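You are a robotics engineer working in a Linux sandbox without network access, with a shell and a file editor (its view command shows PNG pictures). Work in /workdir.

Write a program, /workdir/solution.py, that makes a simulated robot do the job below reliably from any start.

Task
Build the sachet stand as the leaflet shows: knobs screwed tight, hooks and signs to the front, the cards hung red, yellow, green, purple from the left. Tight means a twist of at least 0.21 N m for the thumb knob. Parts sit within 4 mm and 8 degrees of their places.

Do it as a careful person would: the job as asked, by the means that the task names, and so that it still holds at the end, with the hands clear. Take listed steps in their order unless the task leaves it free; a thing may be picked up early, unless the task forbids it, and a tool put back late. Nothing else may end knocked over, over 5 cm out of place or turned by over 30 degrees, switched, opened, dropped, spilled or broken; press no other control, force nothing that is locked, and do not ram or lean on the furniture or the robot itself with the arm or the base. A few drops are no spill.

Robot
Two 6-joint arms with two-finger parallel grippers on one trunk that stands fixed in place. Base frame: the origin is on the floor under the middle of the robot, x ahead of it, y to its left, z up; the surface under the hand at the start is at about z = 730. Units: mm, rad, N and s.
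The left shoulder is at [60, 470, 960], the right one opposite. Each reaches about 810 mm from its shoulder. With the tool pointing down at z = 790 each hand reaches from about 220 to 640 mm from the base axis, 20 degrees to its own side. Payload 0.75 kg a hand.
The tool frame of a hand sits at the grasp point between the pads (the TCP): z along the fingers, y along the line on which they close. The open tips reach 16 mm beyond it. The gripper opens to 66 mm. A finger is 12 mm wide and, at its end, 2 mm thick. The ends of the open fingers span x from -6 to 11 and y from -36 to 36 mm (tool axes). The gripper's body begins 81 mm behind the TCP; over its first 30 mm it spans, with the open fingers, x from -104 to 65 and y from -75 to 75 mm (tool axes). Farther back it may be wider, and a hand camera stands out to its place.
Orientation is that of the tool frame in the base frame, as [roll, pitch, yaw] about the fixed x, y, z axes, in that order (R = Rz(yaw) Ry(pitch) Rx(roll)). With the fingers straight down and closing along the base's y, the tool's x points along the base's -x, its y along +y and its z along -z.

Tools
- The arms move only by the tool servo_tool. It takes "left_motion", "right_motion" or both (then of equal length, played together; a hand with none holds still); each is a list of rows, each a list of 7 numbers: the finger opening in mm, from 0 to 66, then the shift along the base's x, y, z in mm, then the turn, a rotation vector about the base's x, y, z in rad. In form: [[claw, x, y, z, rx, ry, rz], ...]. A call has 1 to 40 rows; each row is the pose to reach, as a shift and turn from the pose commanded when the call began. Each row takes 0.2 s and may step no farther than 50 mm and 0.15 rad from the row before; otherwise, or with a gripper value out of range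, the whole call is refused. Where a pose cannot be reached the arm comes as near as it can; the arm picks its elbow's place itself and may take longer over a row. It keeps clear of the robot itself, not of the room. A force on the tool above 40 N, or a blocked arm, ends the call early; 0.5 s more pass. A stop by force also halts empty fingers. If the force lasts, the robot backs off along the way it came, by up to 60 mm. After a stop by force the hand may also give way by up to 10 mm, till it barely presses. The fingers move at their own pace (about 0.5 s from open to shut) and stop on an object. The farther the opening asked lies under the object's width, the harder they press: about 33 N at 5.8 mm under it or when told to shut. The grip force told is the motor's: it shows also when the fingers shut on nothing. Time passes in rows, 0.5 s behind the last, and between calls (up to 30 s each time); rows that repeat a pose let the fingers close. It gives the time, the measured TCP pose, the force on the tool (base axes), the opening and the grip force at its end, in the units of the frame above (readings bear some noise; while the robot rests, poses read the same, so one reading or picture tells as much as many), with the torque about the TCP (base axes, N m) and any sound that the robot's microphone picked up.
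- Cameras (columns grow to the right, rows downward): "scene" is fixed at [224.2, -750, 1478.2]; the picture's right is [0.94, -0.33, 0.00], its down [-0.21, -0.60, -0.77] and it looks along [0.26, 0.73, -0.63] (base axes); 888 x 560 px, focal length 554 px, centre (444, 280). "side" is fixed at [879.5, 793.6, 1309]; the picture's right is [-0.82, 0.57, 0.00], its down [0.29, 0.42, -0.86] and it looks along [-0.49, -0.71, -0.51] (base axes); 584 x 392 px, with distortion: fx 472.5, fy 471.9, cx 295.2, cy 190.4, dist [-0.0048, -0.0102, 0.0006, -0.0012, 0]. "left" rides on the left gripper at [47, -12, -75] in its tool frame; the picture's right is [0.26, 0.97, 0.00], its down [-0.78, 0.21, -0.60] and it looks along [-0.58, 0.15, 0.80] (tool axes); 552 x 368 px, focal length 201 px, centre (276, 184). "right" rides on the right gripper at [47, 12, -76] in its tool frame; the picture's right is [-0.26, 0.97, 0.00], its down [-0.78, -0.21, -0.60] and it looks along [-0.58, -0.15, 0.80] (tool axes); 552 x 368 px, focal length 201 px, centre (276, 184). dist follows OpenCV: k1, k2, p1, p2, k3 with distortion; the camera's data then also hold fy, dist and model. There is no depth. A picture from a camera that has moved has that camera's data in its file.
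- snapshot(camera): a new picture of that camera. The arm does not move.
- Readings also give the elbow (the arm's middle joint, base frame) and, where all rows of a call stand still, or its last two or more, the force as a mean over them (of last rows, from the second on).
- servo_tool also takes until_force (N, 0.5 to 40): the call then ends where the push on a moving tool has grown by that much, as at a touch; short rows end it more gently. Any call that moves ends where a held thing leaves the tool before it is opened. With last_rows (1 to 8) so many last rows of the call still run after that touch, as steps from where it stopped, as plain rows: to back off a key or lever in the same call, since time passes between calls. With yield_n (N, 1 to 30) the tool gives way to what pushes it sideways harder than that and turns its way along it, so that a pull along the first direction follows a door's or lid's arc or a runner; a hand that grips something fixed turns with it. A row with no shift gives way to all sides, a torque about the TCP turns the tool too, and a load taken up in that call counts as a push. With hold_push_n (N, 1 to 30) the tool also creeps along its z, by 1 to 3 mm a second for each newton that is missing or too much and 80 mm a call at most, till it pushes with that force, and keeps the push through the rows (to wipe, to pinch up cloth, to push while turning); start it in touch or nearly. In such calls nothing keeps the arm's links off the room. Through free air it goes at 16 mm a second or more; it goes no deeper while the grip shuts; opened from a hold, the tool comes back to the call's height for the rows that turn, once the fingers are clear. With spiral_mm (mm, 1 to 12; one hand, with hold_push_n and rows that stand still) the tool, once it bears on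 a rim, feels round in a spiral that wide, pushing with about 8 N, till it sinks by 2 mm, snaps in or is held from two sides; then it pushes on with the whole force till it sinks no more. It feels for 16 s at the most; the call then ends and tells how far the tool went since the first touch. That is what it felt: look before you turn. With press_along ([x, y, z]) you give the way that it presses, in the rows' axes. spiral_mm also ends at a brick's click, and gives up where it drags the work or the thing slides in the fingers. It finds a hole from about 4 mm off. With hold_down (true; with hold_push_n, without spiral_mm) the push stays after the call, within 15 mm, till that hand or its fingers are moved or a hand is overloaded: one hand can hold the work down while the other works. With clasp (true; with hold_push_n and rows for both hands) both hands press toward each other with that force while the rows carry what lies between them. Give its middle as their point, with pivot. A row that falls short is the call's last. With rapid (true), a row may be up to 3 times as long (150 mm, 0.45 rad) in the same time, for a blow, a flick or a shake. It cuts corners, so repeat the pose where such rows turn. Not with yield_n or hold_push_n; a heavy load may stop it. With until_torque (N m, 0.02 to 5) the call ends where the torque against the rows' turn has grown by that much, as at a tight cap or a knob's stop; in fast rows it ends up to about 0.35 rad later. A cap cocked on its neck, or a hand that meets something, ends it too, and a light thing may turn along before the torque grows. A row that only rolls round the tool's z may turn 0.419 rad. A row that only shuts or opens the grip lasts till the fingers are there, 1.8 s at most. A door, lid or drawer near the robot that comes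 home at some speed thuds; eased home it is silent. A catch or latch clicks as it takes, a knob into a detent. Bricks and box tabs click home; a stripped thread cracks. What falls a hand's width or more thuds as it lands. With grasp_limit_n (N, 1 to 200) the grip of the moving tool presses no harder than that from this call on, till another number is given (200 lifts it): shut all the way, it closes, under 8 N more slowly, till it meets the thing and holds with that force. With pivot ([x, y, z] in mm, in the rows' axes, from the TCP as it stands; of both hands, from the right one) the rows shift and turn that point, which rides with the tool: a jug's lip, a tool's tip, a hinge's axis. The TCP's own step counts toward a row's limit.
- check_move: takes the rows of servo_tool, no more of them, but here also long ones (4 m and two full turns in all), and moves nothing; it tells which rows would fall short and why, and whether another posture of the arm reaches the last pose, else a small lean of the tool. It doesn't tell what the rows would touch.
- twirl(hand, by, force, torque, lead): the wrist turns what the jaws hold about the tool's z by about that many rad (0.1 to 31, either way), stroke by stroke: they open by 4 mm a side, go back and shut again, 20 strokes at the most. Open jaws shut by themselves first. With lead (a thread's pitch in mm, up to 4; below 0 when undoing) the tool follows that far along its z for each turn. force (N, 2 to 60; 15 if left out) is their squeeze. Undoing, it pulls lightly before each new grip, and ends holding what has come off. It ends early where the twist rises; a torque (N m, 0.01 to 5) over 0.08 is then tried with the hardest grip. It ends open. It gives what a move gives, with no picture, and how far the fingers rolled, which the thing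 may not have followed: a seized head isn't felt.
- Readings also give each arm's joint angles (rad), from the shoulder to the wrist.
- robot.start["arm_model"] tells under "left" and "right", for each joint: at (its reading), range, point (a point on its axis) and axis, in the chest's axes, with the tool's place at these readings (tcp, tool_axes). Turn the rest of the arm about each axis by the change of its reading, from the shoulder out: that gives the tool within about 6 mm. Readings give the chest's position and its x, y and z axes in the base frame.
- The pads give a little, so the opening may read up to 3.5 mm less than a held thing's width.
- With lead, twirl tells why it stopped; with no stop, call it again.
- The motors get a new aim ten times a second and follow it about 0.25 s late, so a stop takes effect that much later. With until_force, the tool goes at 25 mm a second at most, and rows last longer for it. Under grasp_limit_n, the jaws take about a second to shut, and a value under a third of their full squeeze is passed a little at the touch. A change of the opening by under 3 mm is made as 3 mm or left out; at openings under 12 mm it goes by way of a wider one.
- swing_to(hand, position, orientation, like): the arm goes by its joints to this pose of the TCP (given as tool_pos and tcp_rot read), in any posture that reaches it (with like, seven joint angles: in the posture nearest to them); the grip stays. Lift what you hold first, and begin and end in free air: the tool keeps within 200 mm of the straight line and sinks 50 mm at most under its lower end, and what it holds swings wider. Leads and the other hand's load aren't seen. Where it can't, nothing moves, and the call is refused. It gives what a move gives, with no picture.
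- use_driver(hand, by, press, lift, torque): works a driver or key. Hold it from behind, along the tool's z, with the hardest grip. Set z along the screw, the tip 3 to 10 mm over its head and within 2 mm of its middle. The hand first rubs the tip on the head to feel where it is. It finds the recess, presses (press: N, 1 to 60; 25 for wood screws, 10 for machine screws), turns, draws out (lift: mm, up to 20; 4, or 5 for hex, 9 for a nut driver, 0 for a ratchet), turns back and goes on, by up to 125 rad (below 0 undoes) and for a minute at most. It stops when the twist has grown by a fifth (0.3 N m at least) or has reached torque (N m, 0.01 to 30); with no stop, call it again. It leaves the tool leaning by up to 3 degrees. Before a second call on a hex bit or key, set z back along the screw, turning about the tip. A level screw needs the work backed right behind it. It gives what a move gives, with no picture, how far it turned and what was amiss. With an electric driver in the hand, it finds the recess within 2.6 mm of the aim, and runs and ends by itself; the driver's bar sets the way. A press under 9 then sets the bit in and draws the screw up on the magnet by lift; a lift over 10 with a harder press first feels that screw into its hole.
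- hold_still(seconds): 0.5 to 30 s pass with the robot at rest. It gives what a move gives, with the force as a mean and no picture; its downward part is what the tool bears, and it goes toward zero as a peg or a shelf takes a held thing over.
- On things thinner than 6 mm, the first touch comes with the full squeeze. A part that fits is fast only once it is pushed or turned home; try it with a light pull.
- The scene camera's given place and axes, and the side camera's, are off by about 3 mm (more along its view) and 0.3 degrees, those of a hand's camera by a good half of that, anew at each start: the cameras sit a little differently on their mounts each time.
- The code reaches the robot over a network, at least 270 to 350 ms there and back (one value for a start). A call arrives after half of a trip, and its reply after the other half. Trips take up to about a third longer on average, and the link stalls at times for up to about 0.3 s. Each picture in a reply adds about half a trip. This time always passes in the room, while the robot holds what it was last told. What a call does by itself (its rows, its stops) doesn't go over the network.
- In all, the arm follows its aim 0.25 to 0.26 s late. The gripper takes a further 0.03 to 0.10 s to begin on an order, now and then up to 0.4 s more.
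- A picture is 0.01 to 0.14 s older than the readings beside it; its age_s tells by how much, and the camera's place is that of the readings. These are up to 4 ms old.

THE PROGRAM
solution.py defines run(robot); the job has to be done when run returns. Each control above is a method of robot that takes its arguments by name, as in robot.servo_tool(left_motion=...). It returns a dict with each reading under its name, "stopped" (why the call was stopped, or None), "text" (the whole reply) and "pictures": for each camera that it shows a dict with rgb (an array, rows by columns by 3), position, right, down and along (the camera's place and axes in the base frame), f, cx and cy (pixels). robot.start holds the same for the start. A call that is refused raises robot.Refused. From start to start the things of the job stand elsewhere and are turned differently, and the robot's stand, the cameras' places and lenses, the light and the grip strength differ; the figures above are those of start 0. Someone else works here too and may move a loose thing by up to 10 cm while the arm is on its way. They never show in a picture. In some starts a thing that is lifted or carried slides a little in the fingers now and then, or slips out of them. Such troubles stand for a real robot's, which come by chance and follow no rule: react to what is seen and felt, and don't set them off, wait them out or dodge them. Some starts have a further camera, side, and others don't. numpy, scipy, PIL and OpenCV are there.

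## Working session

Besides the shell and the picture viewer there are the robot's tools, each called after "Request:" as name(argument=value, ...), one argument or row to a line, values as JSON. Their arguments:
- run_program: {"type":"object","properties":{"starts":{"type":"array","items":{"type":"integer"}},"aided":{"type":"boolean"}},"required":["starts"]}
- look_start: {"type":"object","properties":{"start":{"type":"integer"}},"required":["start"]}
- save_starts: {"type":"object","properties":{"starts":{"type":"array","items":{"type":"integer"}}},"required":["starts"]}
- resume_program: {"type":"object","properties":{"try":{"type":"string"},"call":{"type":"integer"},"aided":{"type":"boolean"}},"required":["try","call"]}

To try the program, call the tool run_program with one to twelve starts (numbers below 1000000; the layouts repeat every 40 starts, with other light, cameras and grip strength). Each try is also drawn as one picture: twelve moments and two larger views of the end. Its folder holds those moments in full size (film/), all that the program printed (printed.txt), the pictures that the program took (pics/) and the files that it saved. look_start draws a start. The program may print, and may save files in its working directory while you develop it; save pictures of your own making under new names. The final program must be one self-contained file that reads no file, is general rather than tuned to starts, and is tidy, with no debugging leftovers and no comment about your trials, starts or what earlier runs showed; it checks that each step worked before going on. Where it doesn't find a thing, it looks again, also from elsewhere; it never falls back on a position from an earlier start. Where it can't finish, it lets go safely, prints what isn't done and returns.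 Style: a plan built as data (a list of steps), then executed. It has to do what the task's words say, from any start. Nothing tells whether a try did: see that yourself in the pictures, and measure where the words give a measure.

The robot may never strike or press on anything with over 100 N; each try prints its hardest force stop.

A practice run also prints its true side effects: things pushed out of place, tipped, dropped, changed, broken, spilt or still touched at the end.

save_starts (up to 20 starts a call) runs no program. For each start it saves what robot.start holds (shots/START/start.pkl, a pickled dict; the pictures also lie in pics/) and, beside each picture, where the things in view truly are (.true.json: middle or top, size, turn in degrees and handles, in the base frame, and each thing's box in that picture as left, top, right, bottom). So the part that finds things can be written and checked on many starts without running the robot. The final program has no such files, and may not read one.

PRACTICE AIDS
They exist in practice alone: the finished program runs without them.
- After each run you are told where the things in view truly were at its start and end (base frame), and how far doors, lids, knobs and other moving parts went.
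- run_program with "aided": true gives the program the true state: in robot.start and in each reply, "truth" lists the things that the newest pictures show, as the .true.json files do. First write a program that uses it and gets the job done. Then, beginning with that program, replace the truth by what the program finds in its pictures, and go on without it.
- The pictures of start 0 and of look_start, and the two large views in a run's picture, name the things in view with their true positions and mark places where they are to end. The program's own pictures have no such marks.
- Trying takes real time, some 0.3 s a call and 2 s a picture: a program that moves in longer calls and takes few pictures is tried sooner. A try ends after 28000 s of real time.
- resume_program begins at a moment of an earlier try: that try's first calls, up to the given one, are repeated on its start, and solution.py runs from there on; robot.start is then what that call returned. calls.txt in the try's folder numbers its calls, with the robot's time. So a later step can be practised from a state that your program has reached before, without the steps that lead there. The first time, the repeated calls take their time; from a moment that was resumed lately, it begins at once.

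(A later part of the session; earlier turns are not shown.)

```bash
cd /workdir; cat src/b_kinematics.py | sed -n 1,80p; ./H 48 78 581 596 "look" 250; sed -n 581,596p runs/048_start78/calls.txt;  ./H 48 80 620 700 "look" 200
```

```text
# ---------------------------------------------------------------- the arms' build

SIDE = {"left": -1, "right": 1}
LOWEST = np.array([-3.054, -1.815, 0.25, -3.054, 0.15, -3.054])
HIGHEST = np.array([3.054, 1.222, 3.107, 3.054, 2.199, 3.054])
UPPER_ARM, FOREARM, HAND = np.array([59.55, 0, 300]), 300.0, 199.7
DOWN = np.diag([-1.0, 1, -1])


def shoulder(hand):
    return np.array([60, -470.0 * SIDE[hand], 960])


def links(hand, q):
    """The poses of the upper arm, the forearm and the tool, then a point on each joint's axis and that axis."""
    s, base = SIDE[hand], shoulder(hand)
    waist = Rz(s * q[0])
    upper = waist @ Ry(q[1])
    elbow = base + upper @ UPPER_ARM
    fore = upper @ Ry(q[2])
    wrist = elbow + FOREARM * fore[:, 2]
    rolled = fore @ Rz(s * q[3])
    bent = rolled @ Ry(q[4])
    tool = pose(wrist + HAND * bent[:, 2], bent @ Rz(s * q[5]))
    axes = np.array([s * Z, waist[:, 1], waist[:, 1], s * fore[:, 2], rolled[:, 1], s * bent[:, 2]])
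    return pose(base, upper), pose(elbow, fore), tool, np.array([base, base, elbow, wrist, wrist, wrist]), axes


def forward(hand, q):
    return links(hand, q)[2]


def jacobian(hand, q, point):
    """How each joint shifts a point (base frame) that rides on the tool, and how it turns the tool."""
    pivots, axes = links(hand, q)[3:]
    return np.vstack([np.cross(axes, point - pivots).T, axes.T])


def inverse(hand, T):
    """The joint angles for a tool pose, elbow up; the arm is left straight where the pose lies too far."""
    s, w = SIDE[hand], T[:3, 3] - HAND * T[:3, 2] - shoulder(hand)
    upper, kink = norm(UPPER_ARM), np.arctan2(UPPER_ARM[0], UPPER_ARM[2])
    cosine = (w @ w - upper ** 2 - FOREARM ** 2) / (2 * upper * FOREARM)
    fold = np.arccos(max(cosine, -1)) if cosine < 1 else 1 - cosine
    q1, q3 = np.arctan2(w[1], w[0]), fold + kink
    q2 = np.arctan2(np.hypot(w[0], w[1]), w[2]) - np.arctan2(FOREARM * np.sin(fold), upper + FOREARM * np.cos(fold)) - kink
    M = (Rz(q1) @ Ry(q2 + q3)).T @ T[:3, :3]
    return np.array([s * q1, q2, q3, s * np.arctan2(M[1, 2], M[0, 2]), np.arccos(np.clip(M[2, 2], -1, 1)),
                     s * np.arctan2(M[2, 1], -M[2, 0])])


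def within_reach(hand, T, reach=592.0):
    """The pose itself, or one that is as much nearer the shoulder as the arm's length asks."""
    w = T[:3, 3] - HAND * T[:3, 2] - shoulder(hand)
    return shifted(T, min(np.sqrt(max(reach ** 2 - w[2] ** 2, 0)) - norm(w[:2]), 0) * unit(w * [1, 1, 0]))


def joint_room(q):
    """How far the nearest joint is from its limit."""
    return min((q - LOWEST).min(), (HIGHEST - q).min())


def gravity_load(hand, q):
    """The arm's own weight on each joint, as a share of the most that it can be."""
    _, _, tool, pivots, axes = links(hand, q)
    middles = np.array([(pivots[1] + pivots[2]) / 2, (pivots[2] + pivots[3]) / 2, (pivots[3] + tool[:3, 3]) / 2])
    borne = np.array([[0, 0, 0], [1, 1, 1], [0, 1, 1], [0, 0, 1], [0, 0, 1], [0, 0, 0]])
    levers = borne @ middles - borne.sum(1)[:, None] * pivots
    return (levers[:, 0] * axes[:, 1] - levers[:, 1] * axes[:, 0]) / [1, 1300, 550, 100, 100, 1]


def leaning(point, toward=0.0, tilt=0.0, roll=0.0):
    """A tool pose whose fingers lean from straight down toward an azimuth, rolled about their own axis."""
    return pose(point, Rz(toward) @ Ry(-tilt) @ DOWN @ Rz(roll))
[581 1283] !! screw the left knob tight: the knob 2 has caught askew
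[582 1284] !! screw the left knob tight: the left arm cannot go straight there
[588 1299] <servo_tool> left hand out of reach, approached as far as the arm can: row 1 (row 1: the arm is stretched; short by 29.0 mm and 0.017 rad)
[588 1299] !! screw the left knob tight: the left arm was stopped: it fell short
[596 1310] SHIFTED knob 2 0.0 0.0 0.0
[596 1310] verify knob 2 3.1 moved 0.6 -0.2 0.2 est [397. 46. 967.] y-2 t1 d[ 2.8 1.8 -0. ] y164 t0
581 1282.6 s servo_tool
582 1283.8 s servo_tool
583 1285.1 s servo_tool
584 1286.4 s servo_tool
585 1288.4 s snapshot
586 1296.2 s snapshot
587 1297.2 s snapshot
588 1298.9 s servo_tool
589 1300.1 s servo_tool
590 1301.4 s servo_tool
591 1301.9 s snapshot
592 1303.7 s snapshot
593 1305.3 s snapshot
594 1307.0 s swing_to
595 1310.3 s servo_tool
596 1310.8 s snapshot
[623 1405] held knob 1 in tool 2.7 0.1 7.4 | ev 1.2 y-89 t2 d[-0. -0.9 -1.3] y158 t1 | ref d[-0.8 -1.1 0.5] y-90 t0
[628 1412] held knob 1 in tool 2.7 0.1 7.3 | ev 2.1 y-89 t2 d[ 0.3 -0.1 -1. ] y158 t1 | ref d[-0.8 -1.1 0.5] y-90 t0
[631 1420] hover [0.3 -0.1 5.8 | -1.0 -1.1 -0.0] sd 0.7 0.8 0.7 Fz -5
[632 1427] feel_in [0.6 0.3 -4.1 | -0.7 -1.1 0.2] sd 1.0 1.1 1.1 Fz 10
[633 1430] push_home [0.1 -0.4 -7.1 | -0.2 -0.0 0.5] sd 1.2 1.3 1.2 Fz 10
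[636 1432] SHIFTED knob 1 -5.7 -0.2 1.1
[636 1432] held knob 1 in tool 5.1 0.2 4.3 | ev 4.1 y-88 t33 d[-0.1 -0.9 0.4] y155 t34 | ref d[-2.6 -1.1 0.5] y-89 t0
[636 1432] home False 0.5 -2.2 2.4 tilt 33.2
[637 1436] lifted (348.5 108.1 979.4 | -179.6 -18.2 2.0) gap 26.8 sq 28 F [-4. 8. -8.]
[639 1436] held knob 1 in tool 5.2 0.3 4.3 | ev 4.4 y-88 t33 d[-0.9 -0.6 0.6] y155 t34 | ref d[-1.9 -1.4 0.5] y-89 t0
[639 1436] !! set the left knob on its stud: the knob 1 has turned in the fingers
[641 1442] lifted (348.6 105.1 989.0 | -179.9 -18.0 2.0) gap 26.8 sq 28 F [ 1. -1. -3.]
[646 1450] <servo_tool> left hand out of reach, approached as far as the arm can: row 9 (row 9: the arm would meet the other arm; short by 13.0 mm and 0.017 rad)
[646 1450] !! set the left knob on its stud: the left arm was stopped: it fell short
[656 1460] held knob 1 in tool 5.3 0.2 3.9 | ev 3.6 y-90 t1 d[-0.4 0.8 -0.1] y158 t2 | ref d[-0.4 -0.5 0.4] y-89 t0
[657 1465] <servo_tool> left hand out of reach, approached as far as the arm can: row 3 (row 3: the arm would meet the other arm; short by 4.0 mm and 0.0 rad)
[661 1471] verify knob 1 3.4 moved -0.2 -3.5 0.1 est [350. 32. 960.] y-89 t0 d[-0.3 -0.3 0.3] y158 t0
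[661 1471] seated knob 1 3.4 -0.2 0.1 est [350. 32. 960.] y-89 t0 d[-0.3 -0.3 0.3] y158 t0
[661 1471] way knob 1 1.6 [('left', 43, 18, 'post 1', 0)]
[667 1519] verify knob 1 3.2 moved -0.1 0.4 0.5 est [350. 33. 960.] y-89 t0 d[-0.2 -0.7 -0.1] y158 t0
[672 1530] took knob 1 (350.0 36.9 970.0 | 179.9 -18.2 -88.7) gap 26.8 sq 28 F [ 5. -6. 4.]
[673 1532] lifted (349.3 38.0 989.2 | 179.4 -17.5 -88.6) gap 26.8 sq 28 F [-1. 1. -5.]
[676 1543] witness far 161 tilt 76 toward 90 vs own 65 closing 91
[678 1543] held knob 1 in tool 0.6 0.1 11.2 | ev 2.6 y-89 t1 d[ 0.6 -0.7 0.3] y158 t1 | ref d[-0.7 -0.7 0.3] y-90 t0
[683 1551] held knob 1 in tool 0.6 0.1 10.9 | ev 4.0 y-89 t2 d[ 0.7 -0.5 -1.3] y158 t1 | ref d[-0.5 -0.5 0.3] y-90 t0
[685 1551] held knob 1 in tool 0.6 0.0 10.8 | ev 3.4 y-89 t3 d[ 0.7 -0.5 -0.4] y158 t1 | ref d[-0.3 -0.5 0.3] y-90 t0
[687 1559] hover [0.2 -0.1 4.3 | 0.6 0.5 0.1] sd 1.0 1.0 1.0 Fz -0
[688 1566] feel_in [0.9 -1.2 1.3 | 0.7 -0.1 -0.1] sd 1.2 1.1 1.2 Fz 15
[689 1568] lifted (349.1 112.1 993.8 | -178.8 -19.7 -89.7) gap 26.8 sq 28 F [ 2. -0. -3.]
[691 1568] held knob 1 in tool 0.5 0.1 11.3 | ev 3.7 y-90 t2 d[ 0.4 -0.8 -0.2] y158 t1 | ref d[-0.6 -0.6 0.3] y-90 t0
[695 1575] held knob 1 in tool 0.6 0.0 10.9 | ev 3.7 y-89 t2 d[ 0.7 -0.8 -1. ] y158 t1 | ref d[-0.6 -0.4 0.3] y-90 t0
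[699 1581] held knob 1 in tool 0.7 -0.0 10.8 | ev 4.2 y-89 t3 d[ 0.1 0.1 -1.3] y158 t1 | ref d[-0.7 -0.2 0.3] y-90 t0
[700 1585] hover [0.4 -0.3 6.5 | 0.9 1.1 0.2] sd 0.4 0.5 0.4 Fz -2
```

```bash
cd /workdir; ./H 48 78 185 260 "look" 170; echo; ./H 48 75 1120 1171 "look" 170
```

```text
[188 403] SHIFTED post 2 0.0 0.0 0.0
[188 403] verify post 2 1.8 moved -2.3 6.9 0.0 est [399. 51. 851.] y-90 t2 d[ 2. -3. 0.2] y-90 t0
[193 412] took post 2 (399.3 45.3 839.0 | -179.5 -56.7 89.6) gap 19.2 sq 23 F [ 2. 2. -0.]
[197 420] lifted (398.6 43.2 901.2 | -179.1 -56.5 89.5) gap 19.2 sq 23 F [ 1. 1. -3.]
[200 431] witness far 298 tilt 35 toward -30 vs own 44 closing 58
[202 431] SHIFTED post 2 -0.4 0.0 -10.0
[202 431] held post 2 in tool 6.2 -0.1 -1.7 | ev 6.7 y-91 t1 d[1.1 3.5 5.6] y-91 t2 | ref d[1.1 2.3 0.1] y-90 t0
[207 438] held post 2 in tool 6.7 -0.1 -2.0 | ev 6.9 y-91 t4 d[1.2 3.5 4.6] y-90 t4 | ref d[1.3 2.3 0.1] y-90 t0
[207 438] hover [-1.5 -1.5 6.8 | -2.3 2.7 0.0] sd 0.4 0.3 0.5 Fz -2
[208 446] feel_in [0.1 -1.8 -6.7 | -2.8 2.3 -0.8] sd 1.2 0.8 1.0 Fz 11
[209 450] push_home [-1.1 -1.1 -14.1 | -0.7 0.4 -0.7] sd 1.7 1.2 1.3 Fz 19
[210 453] push_home [-0.6 -0.3 -22.1 | -0.7 0.2 -0.9] sd 1.8 1.3 1.4 Fz 17
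[211 457] push_home [2.5 0.3 -44.2 | -0.0 -0.6 -0.4] sd 2.1 1.5 1.6 Fz 5
[214 459] SHIFTED post 2 0.0 0.0 0.0
[214 459] held post 2 in tool 23.8 -0.7 -14.9 | ev 6.1 y-91 t2 d[0.9 3.4 1. ] y-90 t2 | ref d[1.3 2.4 0.1] y-90 t0
[214 459] home False -1.6 -0.5 17.8 tilt 2.2
[216 465] lifted (397.6 -227.0 871.3 | -178.7 -56.0 88.4) gap 19.2 sq 23 F [ -1. 2. -11.]
[218 465] SHIFTED post 2 -1.2 1.5 -16.3
[218 465] held post 2 in tool 15.3 -0.3 -8.2 | ev 6.1 y-91 t2 d[ 1.3 3.1 11.4] y-90 t1 | ref d[1.9 1.9 0.1] y-90 t0
[223 473] held post 2 in tool 15.2 -0.4 -8.2 | ev 5.9 y-91 t3 d[ 2. 2.5 10.6] y-91 t2 | ref d[2. 1.8 0.1] y-90 t0
[227 478] SHIFTED post 2 1.1 2.3 -5.4
[227 478] held post 2 in tool 11.9 -0.3 -5.9 | ev 6.3 y-90 t2 d[ 1.7 2.8 15. ] y-90 t1 | ref d[2.1 1.9 0.1] y-90 t0
[228 483] hover [-1.8 -1.3 3.8 | -1.4 2.1 -0.7] sd 0.7 0.4 0.7 Fz -3
[229 489] feel_in [4.9 -6.1 -15.5 | -2.2 0.5 -1.0] sd 1.3 0.8 1.1 Fz 6
[230 493] push_home [-2.4 -2.5 -24.4 | -0.4 0.4 -0.4] sd 1.6 1.2 1.3 Fz 17
[231 497] push_home [-2.0 -1.2 -39.1 | -0.8 0.3 -0.7] sd 1.9 1.4 1.5 Fz 18
[232 500] push_home [-1.3 -0.9 -42.2 | -0.7 0.4 -0.8] sd 2.0 1.4 1.6 Fz 18
[235 502] SHIFTED post 2 -1.1 -53.4 17.6
[235 502] held post 2 in tool -0.4 -0.1 2.9 | ev 1.5 y-91 t7 d[ 4.1 7.4 59.5] y-90 t6 | ref d[2. 1.9 0.1] y-90 t0
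[235 502] home False 12.0 -2.1 -15.7 tilt 6.6
[239 513] lifted (397.1 -223.0 899.6 | -179.7 -54.7 88.4) gap 19.4 sq 23 F [ 0. 1. -10.]
[241 513] SHIFTED post 2 1.2 15.0 12.9
[241 513] held post 2 in tool 11.0 0.0 -4.2 | ev 0.6 y-91 t7 d[ 3.6 5.7 44.4] y-90 t5 | ref d[2. 1.3 0.1] y-90 t0
[246 522] held post 2 in tool 10.8 0.2 -4.5 | ev 3.7 y-90 t5 d[ 4.4 -1.2 43.8] y-89 t5 | ref d[2. 1.6 0.1] y-90 t0
[251 529] held post 2 in tool 11.6 0.2 -4.6 | ev 2.6 y-90 t5 d[ 4.2 -0.7 42.7] y-89 t4 | ref d[2. 1.4 0.1] y-90 t0
[252 533] hover [-1.4 -2.1 4.3 | -2.4 3.3 0.2] sd 0.7 0.6 0.6 Fz -3
[253 539] feel_in [6.1 -3.1 -16.1 | -2.5 1.2 -0.1] sd 1.2 0.9 1.0 Fz 3
[254 543] push_home [4.0 -5.4 -37.0 | -1.0 -1.4 0.1] sd 1.8 1.3 1.4 Fz 4
[255 547] push_home [1.5 -2.8 -45.6 | -1.1 -0.2 -0.8] sd 2.0 1.5 1.6 Fz 15
[258 548] held post 2 in tool 11.8 0.2 -4.9 | ev 2.5 y-91 t2 d[ 3.5 1.7 46. ] y-90 t2 | ref d[2. 1.5 0.1] y-90 t0
[258 548] home True 1.8 -3.8 -4.1 tilt 1.6

[1127 2646] inspect plate 3.1 d[2.1 1.8 0.5] y-92 t5
[1127 2646] inspect hook 3 3.6 d[2.4 3.4 1.2] y-92 t6
[1127 2646] inspect hook 1 3.0 d[2.8 3.5 1.4] y-92 t6
[1127 2646] inspect hook 2 3.7 d[1.7 2. 0.6] y-92 t6
[1127 2646] inspect hook 4 0.5 d[1.3 0.8 1. ] y-92 t6
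[1127 2646] inspect red card -1.9 d[7.5 3.3 0.4] y-92 t1
[1127 2646] inspect yellow card 3.1 d[3.6 1.7 2. ] y-93 t1
[1127 2646] inspect green card 0.2 d[9.8 1.7 2.6] y-92 t2
[1127 2646] inspect purple card 1.3 d[5.6 2.5 0.1] y-92 t2
[1127 2646] inspect header 4.6 d[2.3 3.3 0.3] y-92 t6
[1129 2651] inspect foot 19.7 d[ 2. 2.6 -0.1] y-92 t0
[1129 2651] inspect bar 16.5 d[1.9 2.9 0.1] y-92 t0
[1129 2651] inspect hook 4 2.7 d[1.7 1.1 0.9] y-92 t6
[1129 2651] decide red card False 1 [ 0.2 -1. -0. -0.2]
[1129 2651] decide red card False 0
[1131 2656] decide red card False 0
[1133 2662] decide red card False 0
[1136 2675] decide red card False 0
[1139 2684] decide red card False 0
[1143 2701] decide red card False 0
[1145 2709] !! see that all parts have kept their places: the red card is not to be seen
[1157 2736] inspect plate 3.1 d[2.5 1. 0.5] y-92 t5
[1157 2736] inspect hook 3 4.0 d[2.5 1.6 1.2] y-92 t6
[1157 2736] inspect hook 1 2.9 d[2.9 2.2 0. ] y-92 t6
[1157 2736] inspect hook 2 3.9 d[2. 1.2 0.6] y-92 t6
[1157 2736] inspect hook 4 0.8 d[1.8 0.3 2.5] y-92 t6
[1157 2736] inspect red card -2.0 d[5.8 1.8 2.3] y-92 t1
[1157 2736] inspect yellow card 3.7 d[3.4 0.9 2.1] y-93 t1
[1157 2736] inspect green card -0.2 d[11.1 0.6 1. ] y-92 t2
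[1157 2736] inspect purple card 2.5 d[3.8 1.6 0.3] y-92 t2
[1157 2736] inspect header 5.2 d[2.4 2.2 0.2] y-92 t6
[1159 2740] inspect foot 19.8 d[ 2.4 1.7 -0.1] y-92 t0
[1159 2740] inspect bar 15.7 d[ 2. 1.9 -0.1] y-92 t0
[1159 2740] inspect hook 4 1.1 d[2.2 0.8 2.1] y-92 t6
[1159 2740] decide hook 4 True 1 [ 2.6 0.5 -0.3 -0.5 0.3]
[1159 2740] decide red card False 1 [ 1.2 -0.6 -0. -0.5 0.2]
[1159 2740] decide red card False 1 [ 0.8 -0.8 0.1 -0.4 -0.2]
[1161 2744] decide red card False 1 [ 0.8 1. -1.1 0.1 -0.4 -0.2]
[1164 2757] decide red card False 1 [-0.1 1.4 1.1 -0.9 -0.8 0.1]
[1167 2766] decide red card False 1 [ 1.7 0.4 -1. -0.4 0.7 0.4]
[1169 2776] decide red card True 1 [ 1.1 1.4 0.2 -1.9 0.1 0.5]
[1169 2776] REFOUND red card hook 4 est [366. 33. 897.] y-91 t1 d[ 2.4 2. -0.4] y-92 t1
[1169 2776] inspect red card 2.7 d[ 2.4 2. -0.4] y-92 t1
[1169 2776] == 22 take the hands clear rss 549
```

```bash
cd /workdir; ./H 48 78 258 275 "zzz" 170; ./H 48 78 228 258 "zzz" 170 | grep -a "look" | head -40; X=1 ./O 48 78 1.0 3 235:left 235:right 251:right 251:left 258:right 258:left
```

```text
[258 548] look left z0.7 foot:92/153 (0.0s)
[258 548] look right z0.8 foot:90/109 (0.0s)
[258 548] look left z0.8 p2:54/71 (0.0s)
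[258 548] look right z0.5 p2:83/100 (0.0s)
[258 548] held post 2 in tool 11.8 0.2 -4.9 | ev 2.5 y-91 t2 d[ 3.5 1.7 46. ] y-90 t2 | ref d[2. 1.5 0.1] y-90 t0
[258 548] home True 1.8 -3.8 -4.1 tilt 1.6
[262 554] look right z1.3 foot:92/217 plate:94/55 (0.1s)
[262 554] look left z0.2 foot:93/158 (0.0s)
[262 554] look right z0.8 p2:99/169 (0.0s)
[262 554] look left z2.5 p2:95/129 (0.0s)
[262 554] verify post 2 8.1 moved -0.0 0.6 0.0 est [ 397. -221. 851.] y-90 t0 d[2.9 2. 0.1] y-90 t0
[262 554] look right z0.8 p2:98/120 (0.0s)
[262 554] look left z2.4 p2:89/131 (0.0s)
[262 554] seated post 2 -0.8 0.0 0.0 est [ 397. -221. 851.] y-90 t0 d[2.7 2.3 0. ] y-90 t0
[262 554] == 6 stand the left post in its socket rss 392
[263 554] way post 1 0.7 [('left', 9, 55, 'foot', -135)]
[266 574] look left z2.3 p1:98/108 LT:95/284 h1:87/50 h2:90/56 h3:86/55 h4:77/53 k1:95/40 k2:88/26 bar:97/89 (0.1s)
[266 574] verify post 1 4.1 moved 0.1 -0.4 -0.0 est [585. 256. 851.] y-95 t0 d[-0.8 2.3 0.1] y-94 t0
[268 578] look left z1.4 p1:100/117 LT:95/251 h1:76/38 h2:76/62 h3:89/61 h4:66/56 k1:78/16 k2:78/28 bar:96/104 (0.2s)
[274 590] took post 1 (585.4 260.6 838.0 | -179.0 -55.2 -95.7) gap 19.2 sq 23 F [18. -2. 0.]
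[235 502] look left z0.5 foot:92/156 (0.0s)
[235 502] look right z1.3 foot:79/101 (0.0s)
[235 502] look left z4.4 p2:57/41 (0.1s)
[235 502] look right z2.1 p2:72/121 (0.0s)
[241 513] look left z0.3 foot:96/161 (0.0s)
[241 513] look right z1.2 foot:94/86 (0.0s)
[241 513] look left z3.6 p2:35/171 (0.1s)
[241 513] look right z2.4 p2:86/122 (0.0s)
[246 522] look left z0.3 foot:96/155 (0.0s)
[246 522] look right z1.1 foot:81/104 (0.1s)
[246 522] look left z1.6 p2:60/146 (0.1s)
[246 522] look right z2.5 p2:77/113 (0.0s)
[251 529] look left z0.4 foot:96/157 (0.0s)
[251 529] look right z0.7 foot:78/106 (0.1s)
[251 529] look left z2.0 p2:58/146 (0.0s)
[251 529] look right z0.7 p2:80/115 (0.0s)
[258 548] look left z0.7 foot:92/153 (0.0s)
[258 548] look right z0.8 foot:90/109 (0.0s)
[258 548] look left z0.8 p2:54/71 (0.0s)
[258 548] look right z0.5 p2:83/100 (0.0s)
```

View /workdir/v/a.png

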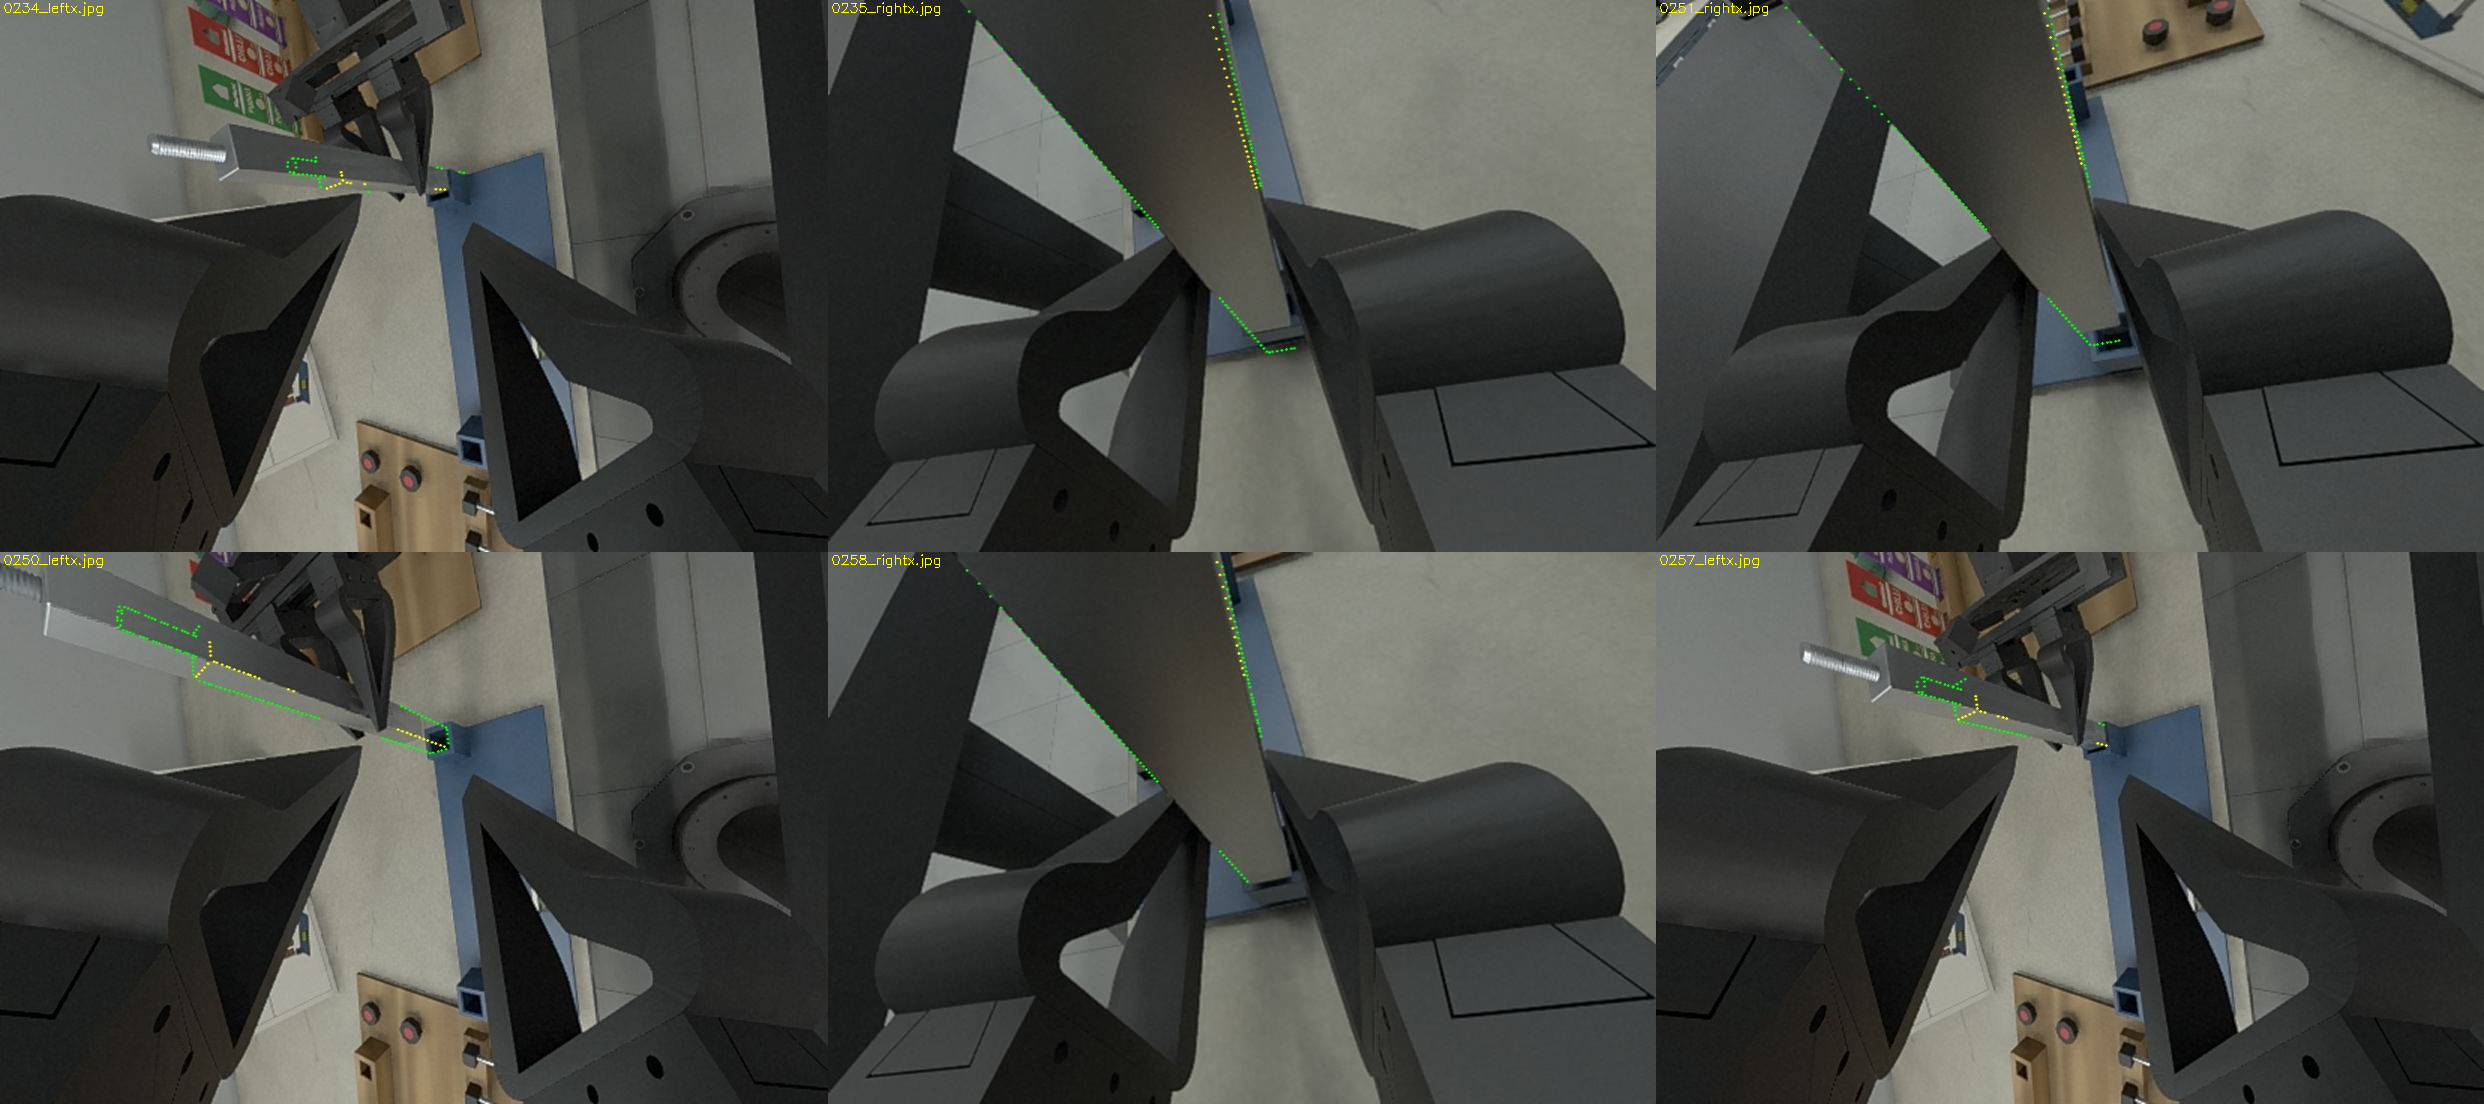

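```bash
cd /workdir; cat src/f_estimate.py | sed -n 1,345p | grep -n "def \|class " ; cat dev/hooks.py | head -90
```

```text
5:def spread(shift, tilt, lift=None, spin=None):
12:class Frame:
21:class Sighting:
32:    def only(self, index):
36:def facing(picture, name, shape, T):
54:def edge_numbers(sightings):
58:def edge_bias(picture, depth):
64:class Fit:
73:    def share(self):
77:    def merit(self):
81:class Estimate:
84:    def __init__(self):
89:    def grow(self, sigma):
95:    def put(self, name, parent, base, sigma, shape=None):
105:    def loosen(self, name, sigma, about=np.eye(4)):
110:    def pose(self, name, step=None):
119:    def relative(self, name, to):
122:    def twists(self, name):
133:    def doubt(self, name, to, at=(0, 0, 0)):
138:    def attach(self, name, parent):
146:    def ride(self, name, camera):
155:    def save(self):
158:    def restore(self, saved):
163:    def accept(self, fit):
171:    def observe(self, A, misfit, sigma):
176:    def visible(self, picture, name, points, step=None, skin=0.25):
191:    def sighting(self, picture, name, step=None):
195:    def likeness(self, picture, name, step=None):
201:    def project(self, picture, sightings, step, moves):
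215:    def fit(self, picture, names, effort=1.0):
230:    def forecast(self, picture, names):
240:    def search(self, picture, sightings, gain, moves, effort):
261:        def score(zs, scale):
271:        def leaders(zs, scores, apart, most):
297:    def match(picture, pixels, normals, materials, scale):
319:    def refine(self, picture, names, gain, moves, z):
# ======== dev hooks
import pickle,time,os,json,sys
np.set_printoptions(precision=2,suppress=True,linewidth=200)
CAP=[3400]; CALLS=[0]; T0=time.time(); LOG=[]; CLOCK=[0]; TRUTH={}; SAVE=[True]
class Spy:
    def __init__(s,r): s._r=r; s.start=r.start; s.Refused=r.Refused; s._truth(r.start)
    def _truth(s,r):
        t2={}
        for t in r.get('truth') or []: t2.setdefault(t['name'],[]).append(t)
        TRUTH.update(t2)
    def __getattr__(s,n):
        def f(**k):
            if CLOCK[0]>CAP[0]: raise TimeoutError('cap')
            CALLS[0]+=1; r=getattr(s._r,n)(**k); CLOCK[0]=r.get('clock',CLOCK[0]); s._truth(r)
            odd=[l for l in r['text'].split('\n') if not l.startswith(('left_','right_','left joints','right joints','clock','chest','taken','picture','truth','stops so far')) and l.strip()]
            if n!='snapshot' and (r['stopped'] or odd): say('  <%s> %s'%(n,(r['stopped'] or ' / '.join(odd)).replace('; the commanded pose is now the measured one','').replace('stopped in row','row')[:200]),*[o[-42:] for o in odd if 'first touch' in o])
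            return r
        return f
def say(*a): print('[%d %.0f]'%(CALLS[0],CLOCK[0]),*a,flush=True,**({'file':open('log.txt','a')} if SAVE[0] else {}))
def short(n): return n.replace(' card','').replace('left tray','LT').replace('right tray','RT').replace('hook ','h').replace('post ','p').replace('knob ','k')
def overlay(E,pic,names,step=None,k=2,gain=1.3):
    im=np.clip(255*(pic.rgb[:,:,::-1]/255.)**(1/gain),0,255).astype('uint8'); im=cv2.resize(im,None,fx=k,fy=k,interpolation=cv2.INTER_CUBIC)
    eye=inv(E.pose(pic.name,step))
    for n in names:
        s=E.sighting(pic,n,step)
        for (u,v),o in zip(pic.project(apply(eye@E.pose(n,step),s.points)),s.outline):
            cv2.circle(im,(int(round(((u+.5)*k-.5)*16)),int(round(((v+.5)*k-.5)*16))),int(8*min(k,1.6)),(0,255,0) if o else (0,255,255),-1,cv2.LINE_AA,4)
    return im
def dump(cell,name,**extra):
    robot,cell.robot=cell.robot,None
    shapes={n:f.shape for n,f in cell.estimate.frames.items()}
    for f in cell.estimate.frames.values(): f.shape=bool(f.shape)
    frames=cell.estimate.frames; cell.estimate.frames={n:dict(f.__dict__) for n,f in frames.items()}
    d=dict(cell={k:v for k,v in cell.__dict__.items() if k not in('arms','estimate','views','errand','step','placed_by','again','seats')},seats={n:(type(v).__name__,dict(v.__dict__)) for n,v in cell.__dict__.get('seats',{}).items()},P=cell.estimate.P.astype('f4' if 'data' in extra else 'f8'),frames=cell.estimate.frames,arms={h:{k:v for k,v in a.__dict__.items() if k!='estimate'} for h,a in cell.arms.items()},calls=CALLS[0],**extra)
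    pickle.dump(d,open(name,'wb'))
    cell.estimate.frames=frames; cell.robot=robot
    for n,f in frames.items(): f.shape=shapes[n]
def load(name,robot=None,cls=None):
    d=pickle.load(open(name,'rb')); cls=cls or globals().get('Job',Cell); c=cls.__new__(cls); c.__dict__.update(d['cell']); c.robot=robot; c.views=[]; c.errand=None; c.step=None; c.placed_by={}; c.again=[]; c.__dict__.setdefault('unsurveyed',set()); c.__dict__.setdefault('overviews',sorted(set(c.grey)-set(HANDS))); c.seats={n:globals()[k](**v) for n,(k,v) in d.get('seats',{}).items()}; E=c.estimate=Estimate(); E.P=d['P'].astype('f8')
    E.frames={n:Frame(**{**f,'shape':SHAPES[n] if f['shape'] else None}) for n,f in d['frames'].items()}; c.arms={}
    for h,v in d['arms'].items():
        a=c.arms[h]=Arm.__new__(Arm); a.__dict__.update(v); a.estimate=E; E.arms[a.tool]=a
    for a in c.arms.values():
        if a.held and getattr(a,'taken',None) is None: a.taken=E.relative(a.held,a.tool)
    if 'foot' in E.frames and c.__dict__.get('station') is None: c.station=c.foot_state()
    CALLS[0]=d['calls']; c.extra=d; return c
_look,_picture=Cell.look,Cell.picture
def picture_(s,camera,data):
    p=_picture(s,camera,data); p.data={k:v for k,v in data.items()}; p.call=CALLS[0]; return p
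def look_(s,camera,names,picture=None,**k):
    picture=picture or s.snap(camera); t=time.process_time(); tag='%04d_%s'%(picture.call,camera)
    if SAVE[0]:
        os.makedirs('o',exist_ok=True)
        while os.path.exists(f'o/{tag}.pkl'): tag+='x'
        dump(s,f'o/{tag}.pkl',data={k:v for k,v in picture.data.items() if k!='rgb'},names=list(names),camera=camera,call=picture.call)
    fit=_look(s,camera,names,picture,**k)
    say('  look',camera,'z%.1f'%fit.surprise,' '.join('%s:%d/%d'%(short(n),100*fit.support[n],fit.counts[n]) for n in fit.counts if fit.counts[n]>4),'(%.1fs)'%(time.process_time()-t))
    if SAVE[0]: cv2.imwrite(f'o/{tag}.jpg',overlay(s.estimate,picture,names,k=1.5),[1,80])
    return fit
Cell.look,Cell.picture=look_,picture_
def show(T): return '(%.1f %.1f %.1f | %.1f %.1f %.1f)'%(*T[:3,3],*Rotation.from_matrix(T[:3,:3]).as_euler('xyz',degrees=True))
def from_truth(cell):
    E=cell.estimate; T=TRUTH; put=lambda n,p,b,s: E.put(n,p,b,s,SHAPES[n])
    fl=lambda t,z=TABLE: flat(*t['centre'][:2],z,rad(t['yaw']))
    put('foot',None,fl(T['sachet stand foot'][0]),spread(1,.05,.1,.6))
    P=T['square post']; L=flat(*np.mean([p['centre'][:2] for p in P],0),TABLE,rad(P[0]['yaw']))
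    put('left tray',None,L,spread(1,.05,.1,.6)); put('right tray',None,fl(T['spice header'][0]),spread(1,.05,.1,.6))
    for i,x in ((1,-35),(2,35)): put(f'post {i}','left tray',pose((x,0,8)),spread(.4,.5,.1,1))
    for i in range(4): put(f'hook {i+1}','left tray',pose((-30+48*i,-155,22),Rx(rad(3))),spread(.4,1.5,.4,2))
    for i,t in enumerate(T['thumb knob']): put(f'knob {i+1}','left tray',inv(L)@fl(t,TABLE+8),spread(1,.1,.1,2))
    t=T['cross bar'][0]; put('bar','left tray',inv(L)@fl(t,t['centre'][2]-7),spread(1,.5,.5,.6))
    put('plate','right tray',pose((0,-90,8)),spread(.4,1,.1,.5)); put('header','right tray',pose((0,0,8)),spread(.4,1,.1,.3))
    for c,x in (('green',-96),('red',-32),('purple',32),('yellow',96)): put(c+' card','right tray',pose((x,125,8)),spread(.5,1,.1,1))
```

```bash
cd /workdir; sed -n 95,345p src/f_estimate.py
```

```text
    def put(self, name, parent, base, sigma, shape=None):
        """Sets a frame down afresh, forgetting what was known about it."""
        if name not in self.frames:
            self.frames[name] = Frame(parent, self.grow(sigma), base.copy(), shape)
            return
        frame = self.frames[name]
        frame.parent, frame.base, frame.shape, frame.shown = parent, base.copy(), shape or frame.shape, True
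        self.P[frame.columns] = self.P[:, frame.columns] = 0
        self.loosen(name, sigma)

    def loosen(self, name, sigma, about=np.eye(4)):
        """Adds doubt about a frame, given in the axes of another pose in that frame."""
        c, A = self.frames[name].columns, adjoint(about)
        self.P[c, c] += A @ np.diag(np.square(sigma)) @ A.T

    def pose(self, name, step=None):
        if name is None:
            return np.eye(4)
        if name in self.arms:
            return self.arms[name].true_pose(step)
        frame = self.frames[name]
        T = self.pose(frame.parent, step) @ frame.base
        return T if step is None else T @ pose(step[frame.columns][:3], turn(step[frame.columns][3:]))

    def relative(self, name, to):
        return inv(self.pose(to)) @ self.pose(name)

    def twists(self, name):
        """How each unknown moves a frame, as twists in the base frame."""
        S = np.zeros((6, len(self.P)))
        while name is not None:
            if name in self.arms:
                S[:, self.arms[name].columns] = self.arms[name].twists()
                break
            S[:, self.frames[name].columns] = adjoint(self.pose(name))
            name = self.frames[name].parent
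        return S

    def doubt(self, name, to, at=(0, 0, 0)):
        """The covariance of a frame's point and turn against another frame, in base axes."""
        A = adjoint(pose(-apply(self.pose(name), at))) @ (self.twists(name) - self.twists(to))
        return A @ self.P @ A.T

    def attach(self, name, parent):
        """From now on the frame rides on another parent."""
        frame = self.frames[name]
        A = np.eye(len(self.P))
        A[frame.columns] = adjoint(inv(self.pose(name))) @ (self.twists(name) - self.twists(parent))
        frame.base, frame.parent = self.relative(name, parent), parent
        self.P = A @ self.P @ A.T

    def ride(self, name, camera):
        """A thing that was just found in a picture shares that camera's doubt, but for its height and its tilt."""
        c, A = self.frames[name].columns, np.eye(len(self.P))
        T, eye, S = self.pose(name), self.pose(camera)[:3, 3], self.twists(camera)
        move, ray = S[:3] + np.cross(S[3:].T, T[:3, 3]).T, T[:3, 3] - eye
        level = np.vstack([move - np.outer(ray / ray[2], move[2]), np.outer(Z, S[5])])
        A[c] += adjoint(pose(R=T[:3, :3].T)) @ level
        self.P = A @ self.P @ A.T

    def save(self):
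        return self.P.copy(), {n: replace(f) for n, f in self.frames.items()}, [arm.errors.copy() for arm in self.arms.values()]

    def restore(self, saved):
        self.P, self.frames = saved[0].copy(), {n: replace(f) for n, f in saved[1].items()}
        for arm, errors in zip(self.arms.values(), saved[2]):
            arm.errors = errors.copy()

    def accept(self, fit):
        for frame in self.frames.values():
            frame.base = frame.base @ pose(fit.step[frame.columns][:3], turn(fit.step[frame.columns][3:]))
        for arm in self.arms.values():
            arm.errors += fit.step[arm.columns]
        self.P = self.P - fit.shrink
        self.P = (self.P + self.P.T) / 2

    def observe(self, A, misfit, sigma):
        """Takes in a direct measurement: A times the unknowns equals the misfit."""
        gain = self.P @ A.T @ np.linalg.inv(A @ self.P @ A.T + np.diag(np.square(sigma)))
        self.accept(Fit(gain @ misfit, gain @ A @ self.P))

    def visible(self, picture, name, points, step=None, skin=0.25):
        """Which of a thing's points lie in the picture, hidden neither by an arm nor by a thing; and their pixels."""
        eye = self.pose(picture.name, step)
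        points = apply(inv(eye) @ self.pose(name, step), points)
        pixels = picture.project(points)
        index = np.flatnonzero((points[:, 2] > 12) & np.all((pixels > 4) & (pixels < picture.size - 5), 1))
        cells = np.round(pixels[index]).astype(int)
        index = index[picture.blocked[cells[:, 1], cells[:, 0]] == 0]
        index = index[~hidden(eye[:3, 3], apply(eye, points[index]), BEAM.solids)]
        for other, frame in self.frames.items():
            if frame.shape and frame.shown and frame.shape.solids and len(index):
                back = inv(self.pose(other, step)) @ eye
                index = index[~hidden(back[:3, 3], apply(back, points[index]), frame.shape.solids, skin)]
        return index, pixels[index]

    def sighting(self, picture, name, step=None):
        s = facing(picture, name, self.frames[name].shape, inv(self.pose(picture.name, step)) @ self.pose(name, step))
        return s.only(self.visible(picture, name, s.points, step)[0])

    def likeness(self, picture, name, step=None):
        """For each of a thing's spots that the picture shows, how much it has the colour that it should."""
        spots = self.frames[name].shape.turned_to((inv(self.pose(name, step)) @ self.pose(picture.name, step))[:3, 3])
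        index, pixels = self.visible(picture, name, spots[:, :3], step, 2.1)
        return np.array([sample(picture.material(MATERIALS[int(m)]), pixel[None])[0] for m, pixel in zip(spots[index, 6], pixels)])

    def project(self, picture, sightings, step, moves):
        """Pixels, inward normals, depths and the pixels' derivatives for all samples."""
        eye, out = inv(self.pose(picture.name, step)), []
        for s in sightings:
            T = eye @ self.pose(s.name, step)
            p = apply(T, s.points)
            pixels = picture.project(p)
            normals = unit((picture.project(p + s.tangents @ T[:3, :3].T) - pixels)[:, ::-1] * [1, -1]) * s.sides[:, None]
            move = moves[s.name]
            dp = move[:3] + np.cross(move[3:].T, p[:, None, :]).transpose(0, 2, 1)
            depth = np.maximum(p[:, 2], 5)[:, None, None]
            out.append((pixels, normals, depth.ravel(), picture.f / depth * (dp[:, :2] - p[:, :2, None] / depth * dp[:, 2:])))
        return [np.concatenate(column) for column in zip(*out)]

    def fit(self, picture, names, effort=1.0):
        """Searches the picture, as widely as the doubt asks, for the things' edges. Changes nothing."""
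        sightings = [s for s in (self.sighting(picture, n) for n in names) if len(s.points)]
        if sum(len(s.points) for s in sightings) < 8:
            return Fit(np.zeros(len(self.P)), 0 * self.P, 0.0, dict.fromkeys(names, 0.0), dict.fromkeys(names, 0))
        own, back = self.twists(picture.name), adjoint(inv(self.pose(picture.name)))
        A = {n: back @ (self.twists(n) - own) for n in names}
        stack = np.vstack([a * np.repeat([1, 100], 3)[:, None] for a in A.values()])
        values, vectors = np.linalg.eigh(stack @ self.P @ stack.T)
        gain = self.P @ stack.T @ (vectors[:, values > 1e-4] / np.sqrt(values[values > 1e-4]))
        moves = {n: a @ gain for n, a in A.items()}
        guesses = self.search(picture, sightings, gain, moves, effort)
        fits = [self.refine(picture, names, gain, moves, z) for z in guesses]
        return max(fits, key=lambda fit: fit.merit)

    def forecast(self, picture, names):
        """The covariance that a picture would leave if it showed the things' edges where they are expected."""
        sightings, back = [self.sighting(picture, n) for n in names], adjoint(inv(self.pose(picture.name)))
        moves = {n: back @ (self.twists(n) - self.twists(picture.name)) for n in names}
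        _, normals, depth, J = self.project(picture, sightings, None, moves)
        J, edge = np.einsum("ni,nik->nk", normals, J), edge_numbers(sightings)
        trust = np.concatenate([s.weights * np.where(s.outline, 1, 0.3) for s in sightings])
        w = trust / (1 + edge_bias(picture, depth) * np.bincount(edge, minlength=1)[edge])
        return np.linalg.solve(np.eye(len(self.P)) + self.P @ (J.T * w) @ J, self.P)

    def search(self, picture, sightings, gain, moves, effort):
        """A coarse search by distance to like edges; gives the best few distinct guesses."""
        size = gain.shape[1]
        pixels, normals, _, J = self.project(picture, sightings, None, moves)
        materials = np.concatenate([s.materials for s in sightings])
        weights = np.concatenate([s.weights * np.where(s.outline, 1, 0.4) for s in sightings])
        some = self.random.permutation(len(pixels))[:260]
        pixels, normals, J, materials, weights = (a[some] for a in (pixels, normals, J, materials, weights))
        across = np.einsum("ni,nik->nk", normals, J)
        values, axes = np.linalg.eigh(across.T @ across / len(some))
        reach = np.sqrt(np.maximum(values, 0))
        if size == 0 or reach.max() < 0.8:
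            return [np.zeros(size)]
        axes, reach = axes[:, reach > 0.25], reach[reach > 0.25]
        bins = np.round(np.arctan2(normals[:, 1], normals[:, 0]) * DIRECTIONS / (2 * np.pi)).astype(int) % DIRECTIONS
        keys, layer = np.unique(np.c_[materials, bins], axis=0, return_inverse=True)
        layers = np.stack([picture.edge_distance(MATERIALS[m], b) for m, b in keys])
        layers = np.pad(np.where(picture.blocked > 0, 254, np.minimum(layers, 250)), ((0, 0), (1, 1), (1, 1)), constant_values=254)
        (width, height), layer = picture.size + 2, layer.ravel()
        slopes = (J @ axes).astype(np.float32)

        def score(zs, scale):
            if len(zs) > 1500:
                return np.concatenate([score(half, scale) for half in np.array_split(zs, 2)])
            z = zs.astype(np.float32)
            u = np.clip(pixels[:, 0] + 1.5 + z @ slopes[:, 0].T, 0, width - 1).astype(np.int32)
            v = np.clip(pixels[:, 1] + 1.5 + z @ slopes[:, 1].T, 0, height - 1).astype(np.int32)
            table = np.exp(-0.5 * (np.arange(256) / 4 / scale) ** 2).astype(np.float32)
            table[254] = 0.25
            return table[layers.ravel()[(layer * height + v) * width + u]] @ weights / weights.sum() - 0.004 * (zs ** 2).sum(1)

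        def leaders(zs, scores, apart, most):
            chosen, order = [], np.argsort(-scores)[:400]
            while len(order) and len(chosen) < most:
                chosen.append(order[0])
                order = order[norm((zs[order] - zs[order[0]]) * reach, axis=1) > apart]
            return zs[chosen], scores[chosen]

        scale = float(np.clip(norm(reach) / 3.5, 1.5, 9))
        count = int(effort * np.clip(150 * np.prod(np.maximum(1.6 * reach / scale, 1)), 300, 5000))
        zs = np.vstack([np.zeros(len(reach)), 1.35 * self.random.standard_normal((count, len(reach)))])
        zs, scores = leaders(zs, score(zs, scale), scale, 24)
        while True:
            for shrink in (0.9, 0.5):
                jumps = self.random.standard_normal((len(zs), 36, len(reach))) * np.minimum(shrink * scale / reach, 0.7)
                jumps[:, 0] = 0
                tries = zs[:, None] + jumps
                scores = score(tries.reshape(-1, len(reach)), scale).reshape(len(zs), -1)
                zs, scores = tries[np.arange(len(zs)), scores.argmax(1)], scores.max(1)
            if scale <= 1.5:
                break
            zs, scores = leaders(zs, scores, 0.7 * scale, max(8, len(zs) * 2 // 3))
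            scale = max(1.5, scale * 0.62)
        zs, scores = leaders(zs, scores, 2.0, 3)
        return [axes @ z for z, s in zip(zs, scores) if s > scores[0] - 0.08]

    @staticmethod
    def match(picture, pixels, normals, materials, scale):
        """For each sample, the offset along its normal to the likeliest edge, and how clear that edge is."""
        span = int(2 * min(2.5 * scale, 8)) + 3
        offsets = np.arange(-span - 2, span + 3) / 2
        line = pixels[:, None] + offsets[:, None] * normals[:, None]
        sideways = (normals[:, ::-1] * [1, -1])[:, None]
        tones = sum(sample(picture.tone, line + k * sideways) for k in (-2.2, -0.75, 0.75, 2.2)) / 4
        strength = norm(tones[:, 3:-1] - tones[:, 1:-3], axis=2) + norm(tones[:, 4:] - tones[:, :-4], axis=2) / 2
        offsets, line = offsets[2:-2], line[:, 2:-2]
        likeness = np.ones_like(strength)
        for m in set(materials) - {0}:
            rows = materials == m
            near = picture.material(MATERIALS[m])
            likeness[rows] = np.maximum(*(sample(near, line[rows] + k * normals[rows, None]) for k in (1.5, 3.0)))
        before, peak, after = strength[:, :-2], strength[:, 1:-1], strength[:, 2:]
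        clear = ramp(peak, 0.008 + 0.55 * picture.noise, 0.03 + 1.6 * picture.noise) * (0.3 + 0.7 * likeness[:, 1:-1])
        clear *= (peak >= before) & (peak > after)
        merit = clear * np.sqrt(peak) * np.exp(-0.5 * (offsets[1:-1] / (1.3 * scale)) ** 2)
        best = np.arange(len(pixels)), merit.argmax(1)
        curve = np.minimum(before[best] - 2 * peak[best] + after[best], -1e-9)
        return offsets[1:-1][best[1]] + np.clip(0.25 * (before[best] - after[best]) / curve, -0.25, 0.25), clear[best]

    def refine(self, picture, names, gain, moves, z):
        """Gauss-Newton on the edges found near the guess."""
        size = len(z)
        sightings = [self.sighting(picture, n, gain @ z) for n in names]
        counts = {s.name: len(s.points) for s in sightings}
        if sum(counts.values()) < 8:
            return Fit(0 * gain @ z, 0 * self.P, 0.0, dict.fromkeys(names, 0.0), counts)
        materials, trust = (np.concatenate([getattr(s, k) for s in sightings]) for k in ("materials", "weights"))
        owner = np.repeat(np.arange(len(names)), list(counts.values()))
        edge = edge_numbers(sightings)
        for scale in (2.5, 1.8, 1.3, 1.0, 0.9):
            pixels, normals, depth, J = self.project(picture, sightings, gain @ z, moves)
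            offsets, clear = self.match(picture, pixels, normals, materials, scale)
            J = np.einsum("ni,nik->nk", normals, J)
            bias = edge_bias(picture, depth)
            width = np.sqrt((0.8 * scale) ** 2 + bias)
            change = np.zeros(size)
            for _ in range(3):
                rest = offsets - J @ change
                good = clear / (1 + (rest / width) ** 2) ** 2
                w = trust * good / (0.5 ** 2 + 0.5 * bias * np.bincount(edge, good)[edge])
                H = np.eye(size) + (J * w[:, None]).T @ J
                change = np.linalg.solve(H, J.T @ (w * offsets) - z)
            z = z + change
        found = (np.abs(offsets - J @ change) < 1.2 * width) * np.minimum(1.5 * clear, 1)
        support = {n: float(found[owner == i] @ trust[owner == i] / max(trust[owner == i].sum(), 1e-9)) for i, n in enumerate(names)}
        return Fit(gain @ z, gain @ (np.eye(size) - np.linalg.inv(H)) @ gain.T, float(norm(z)), support, counts)
```

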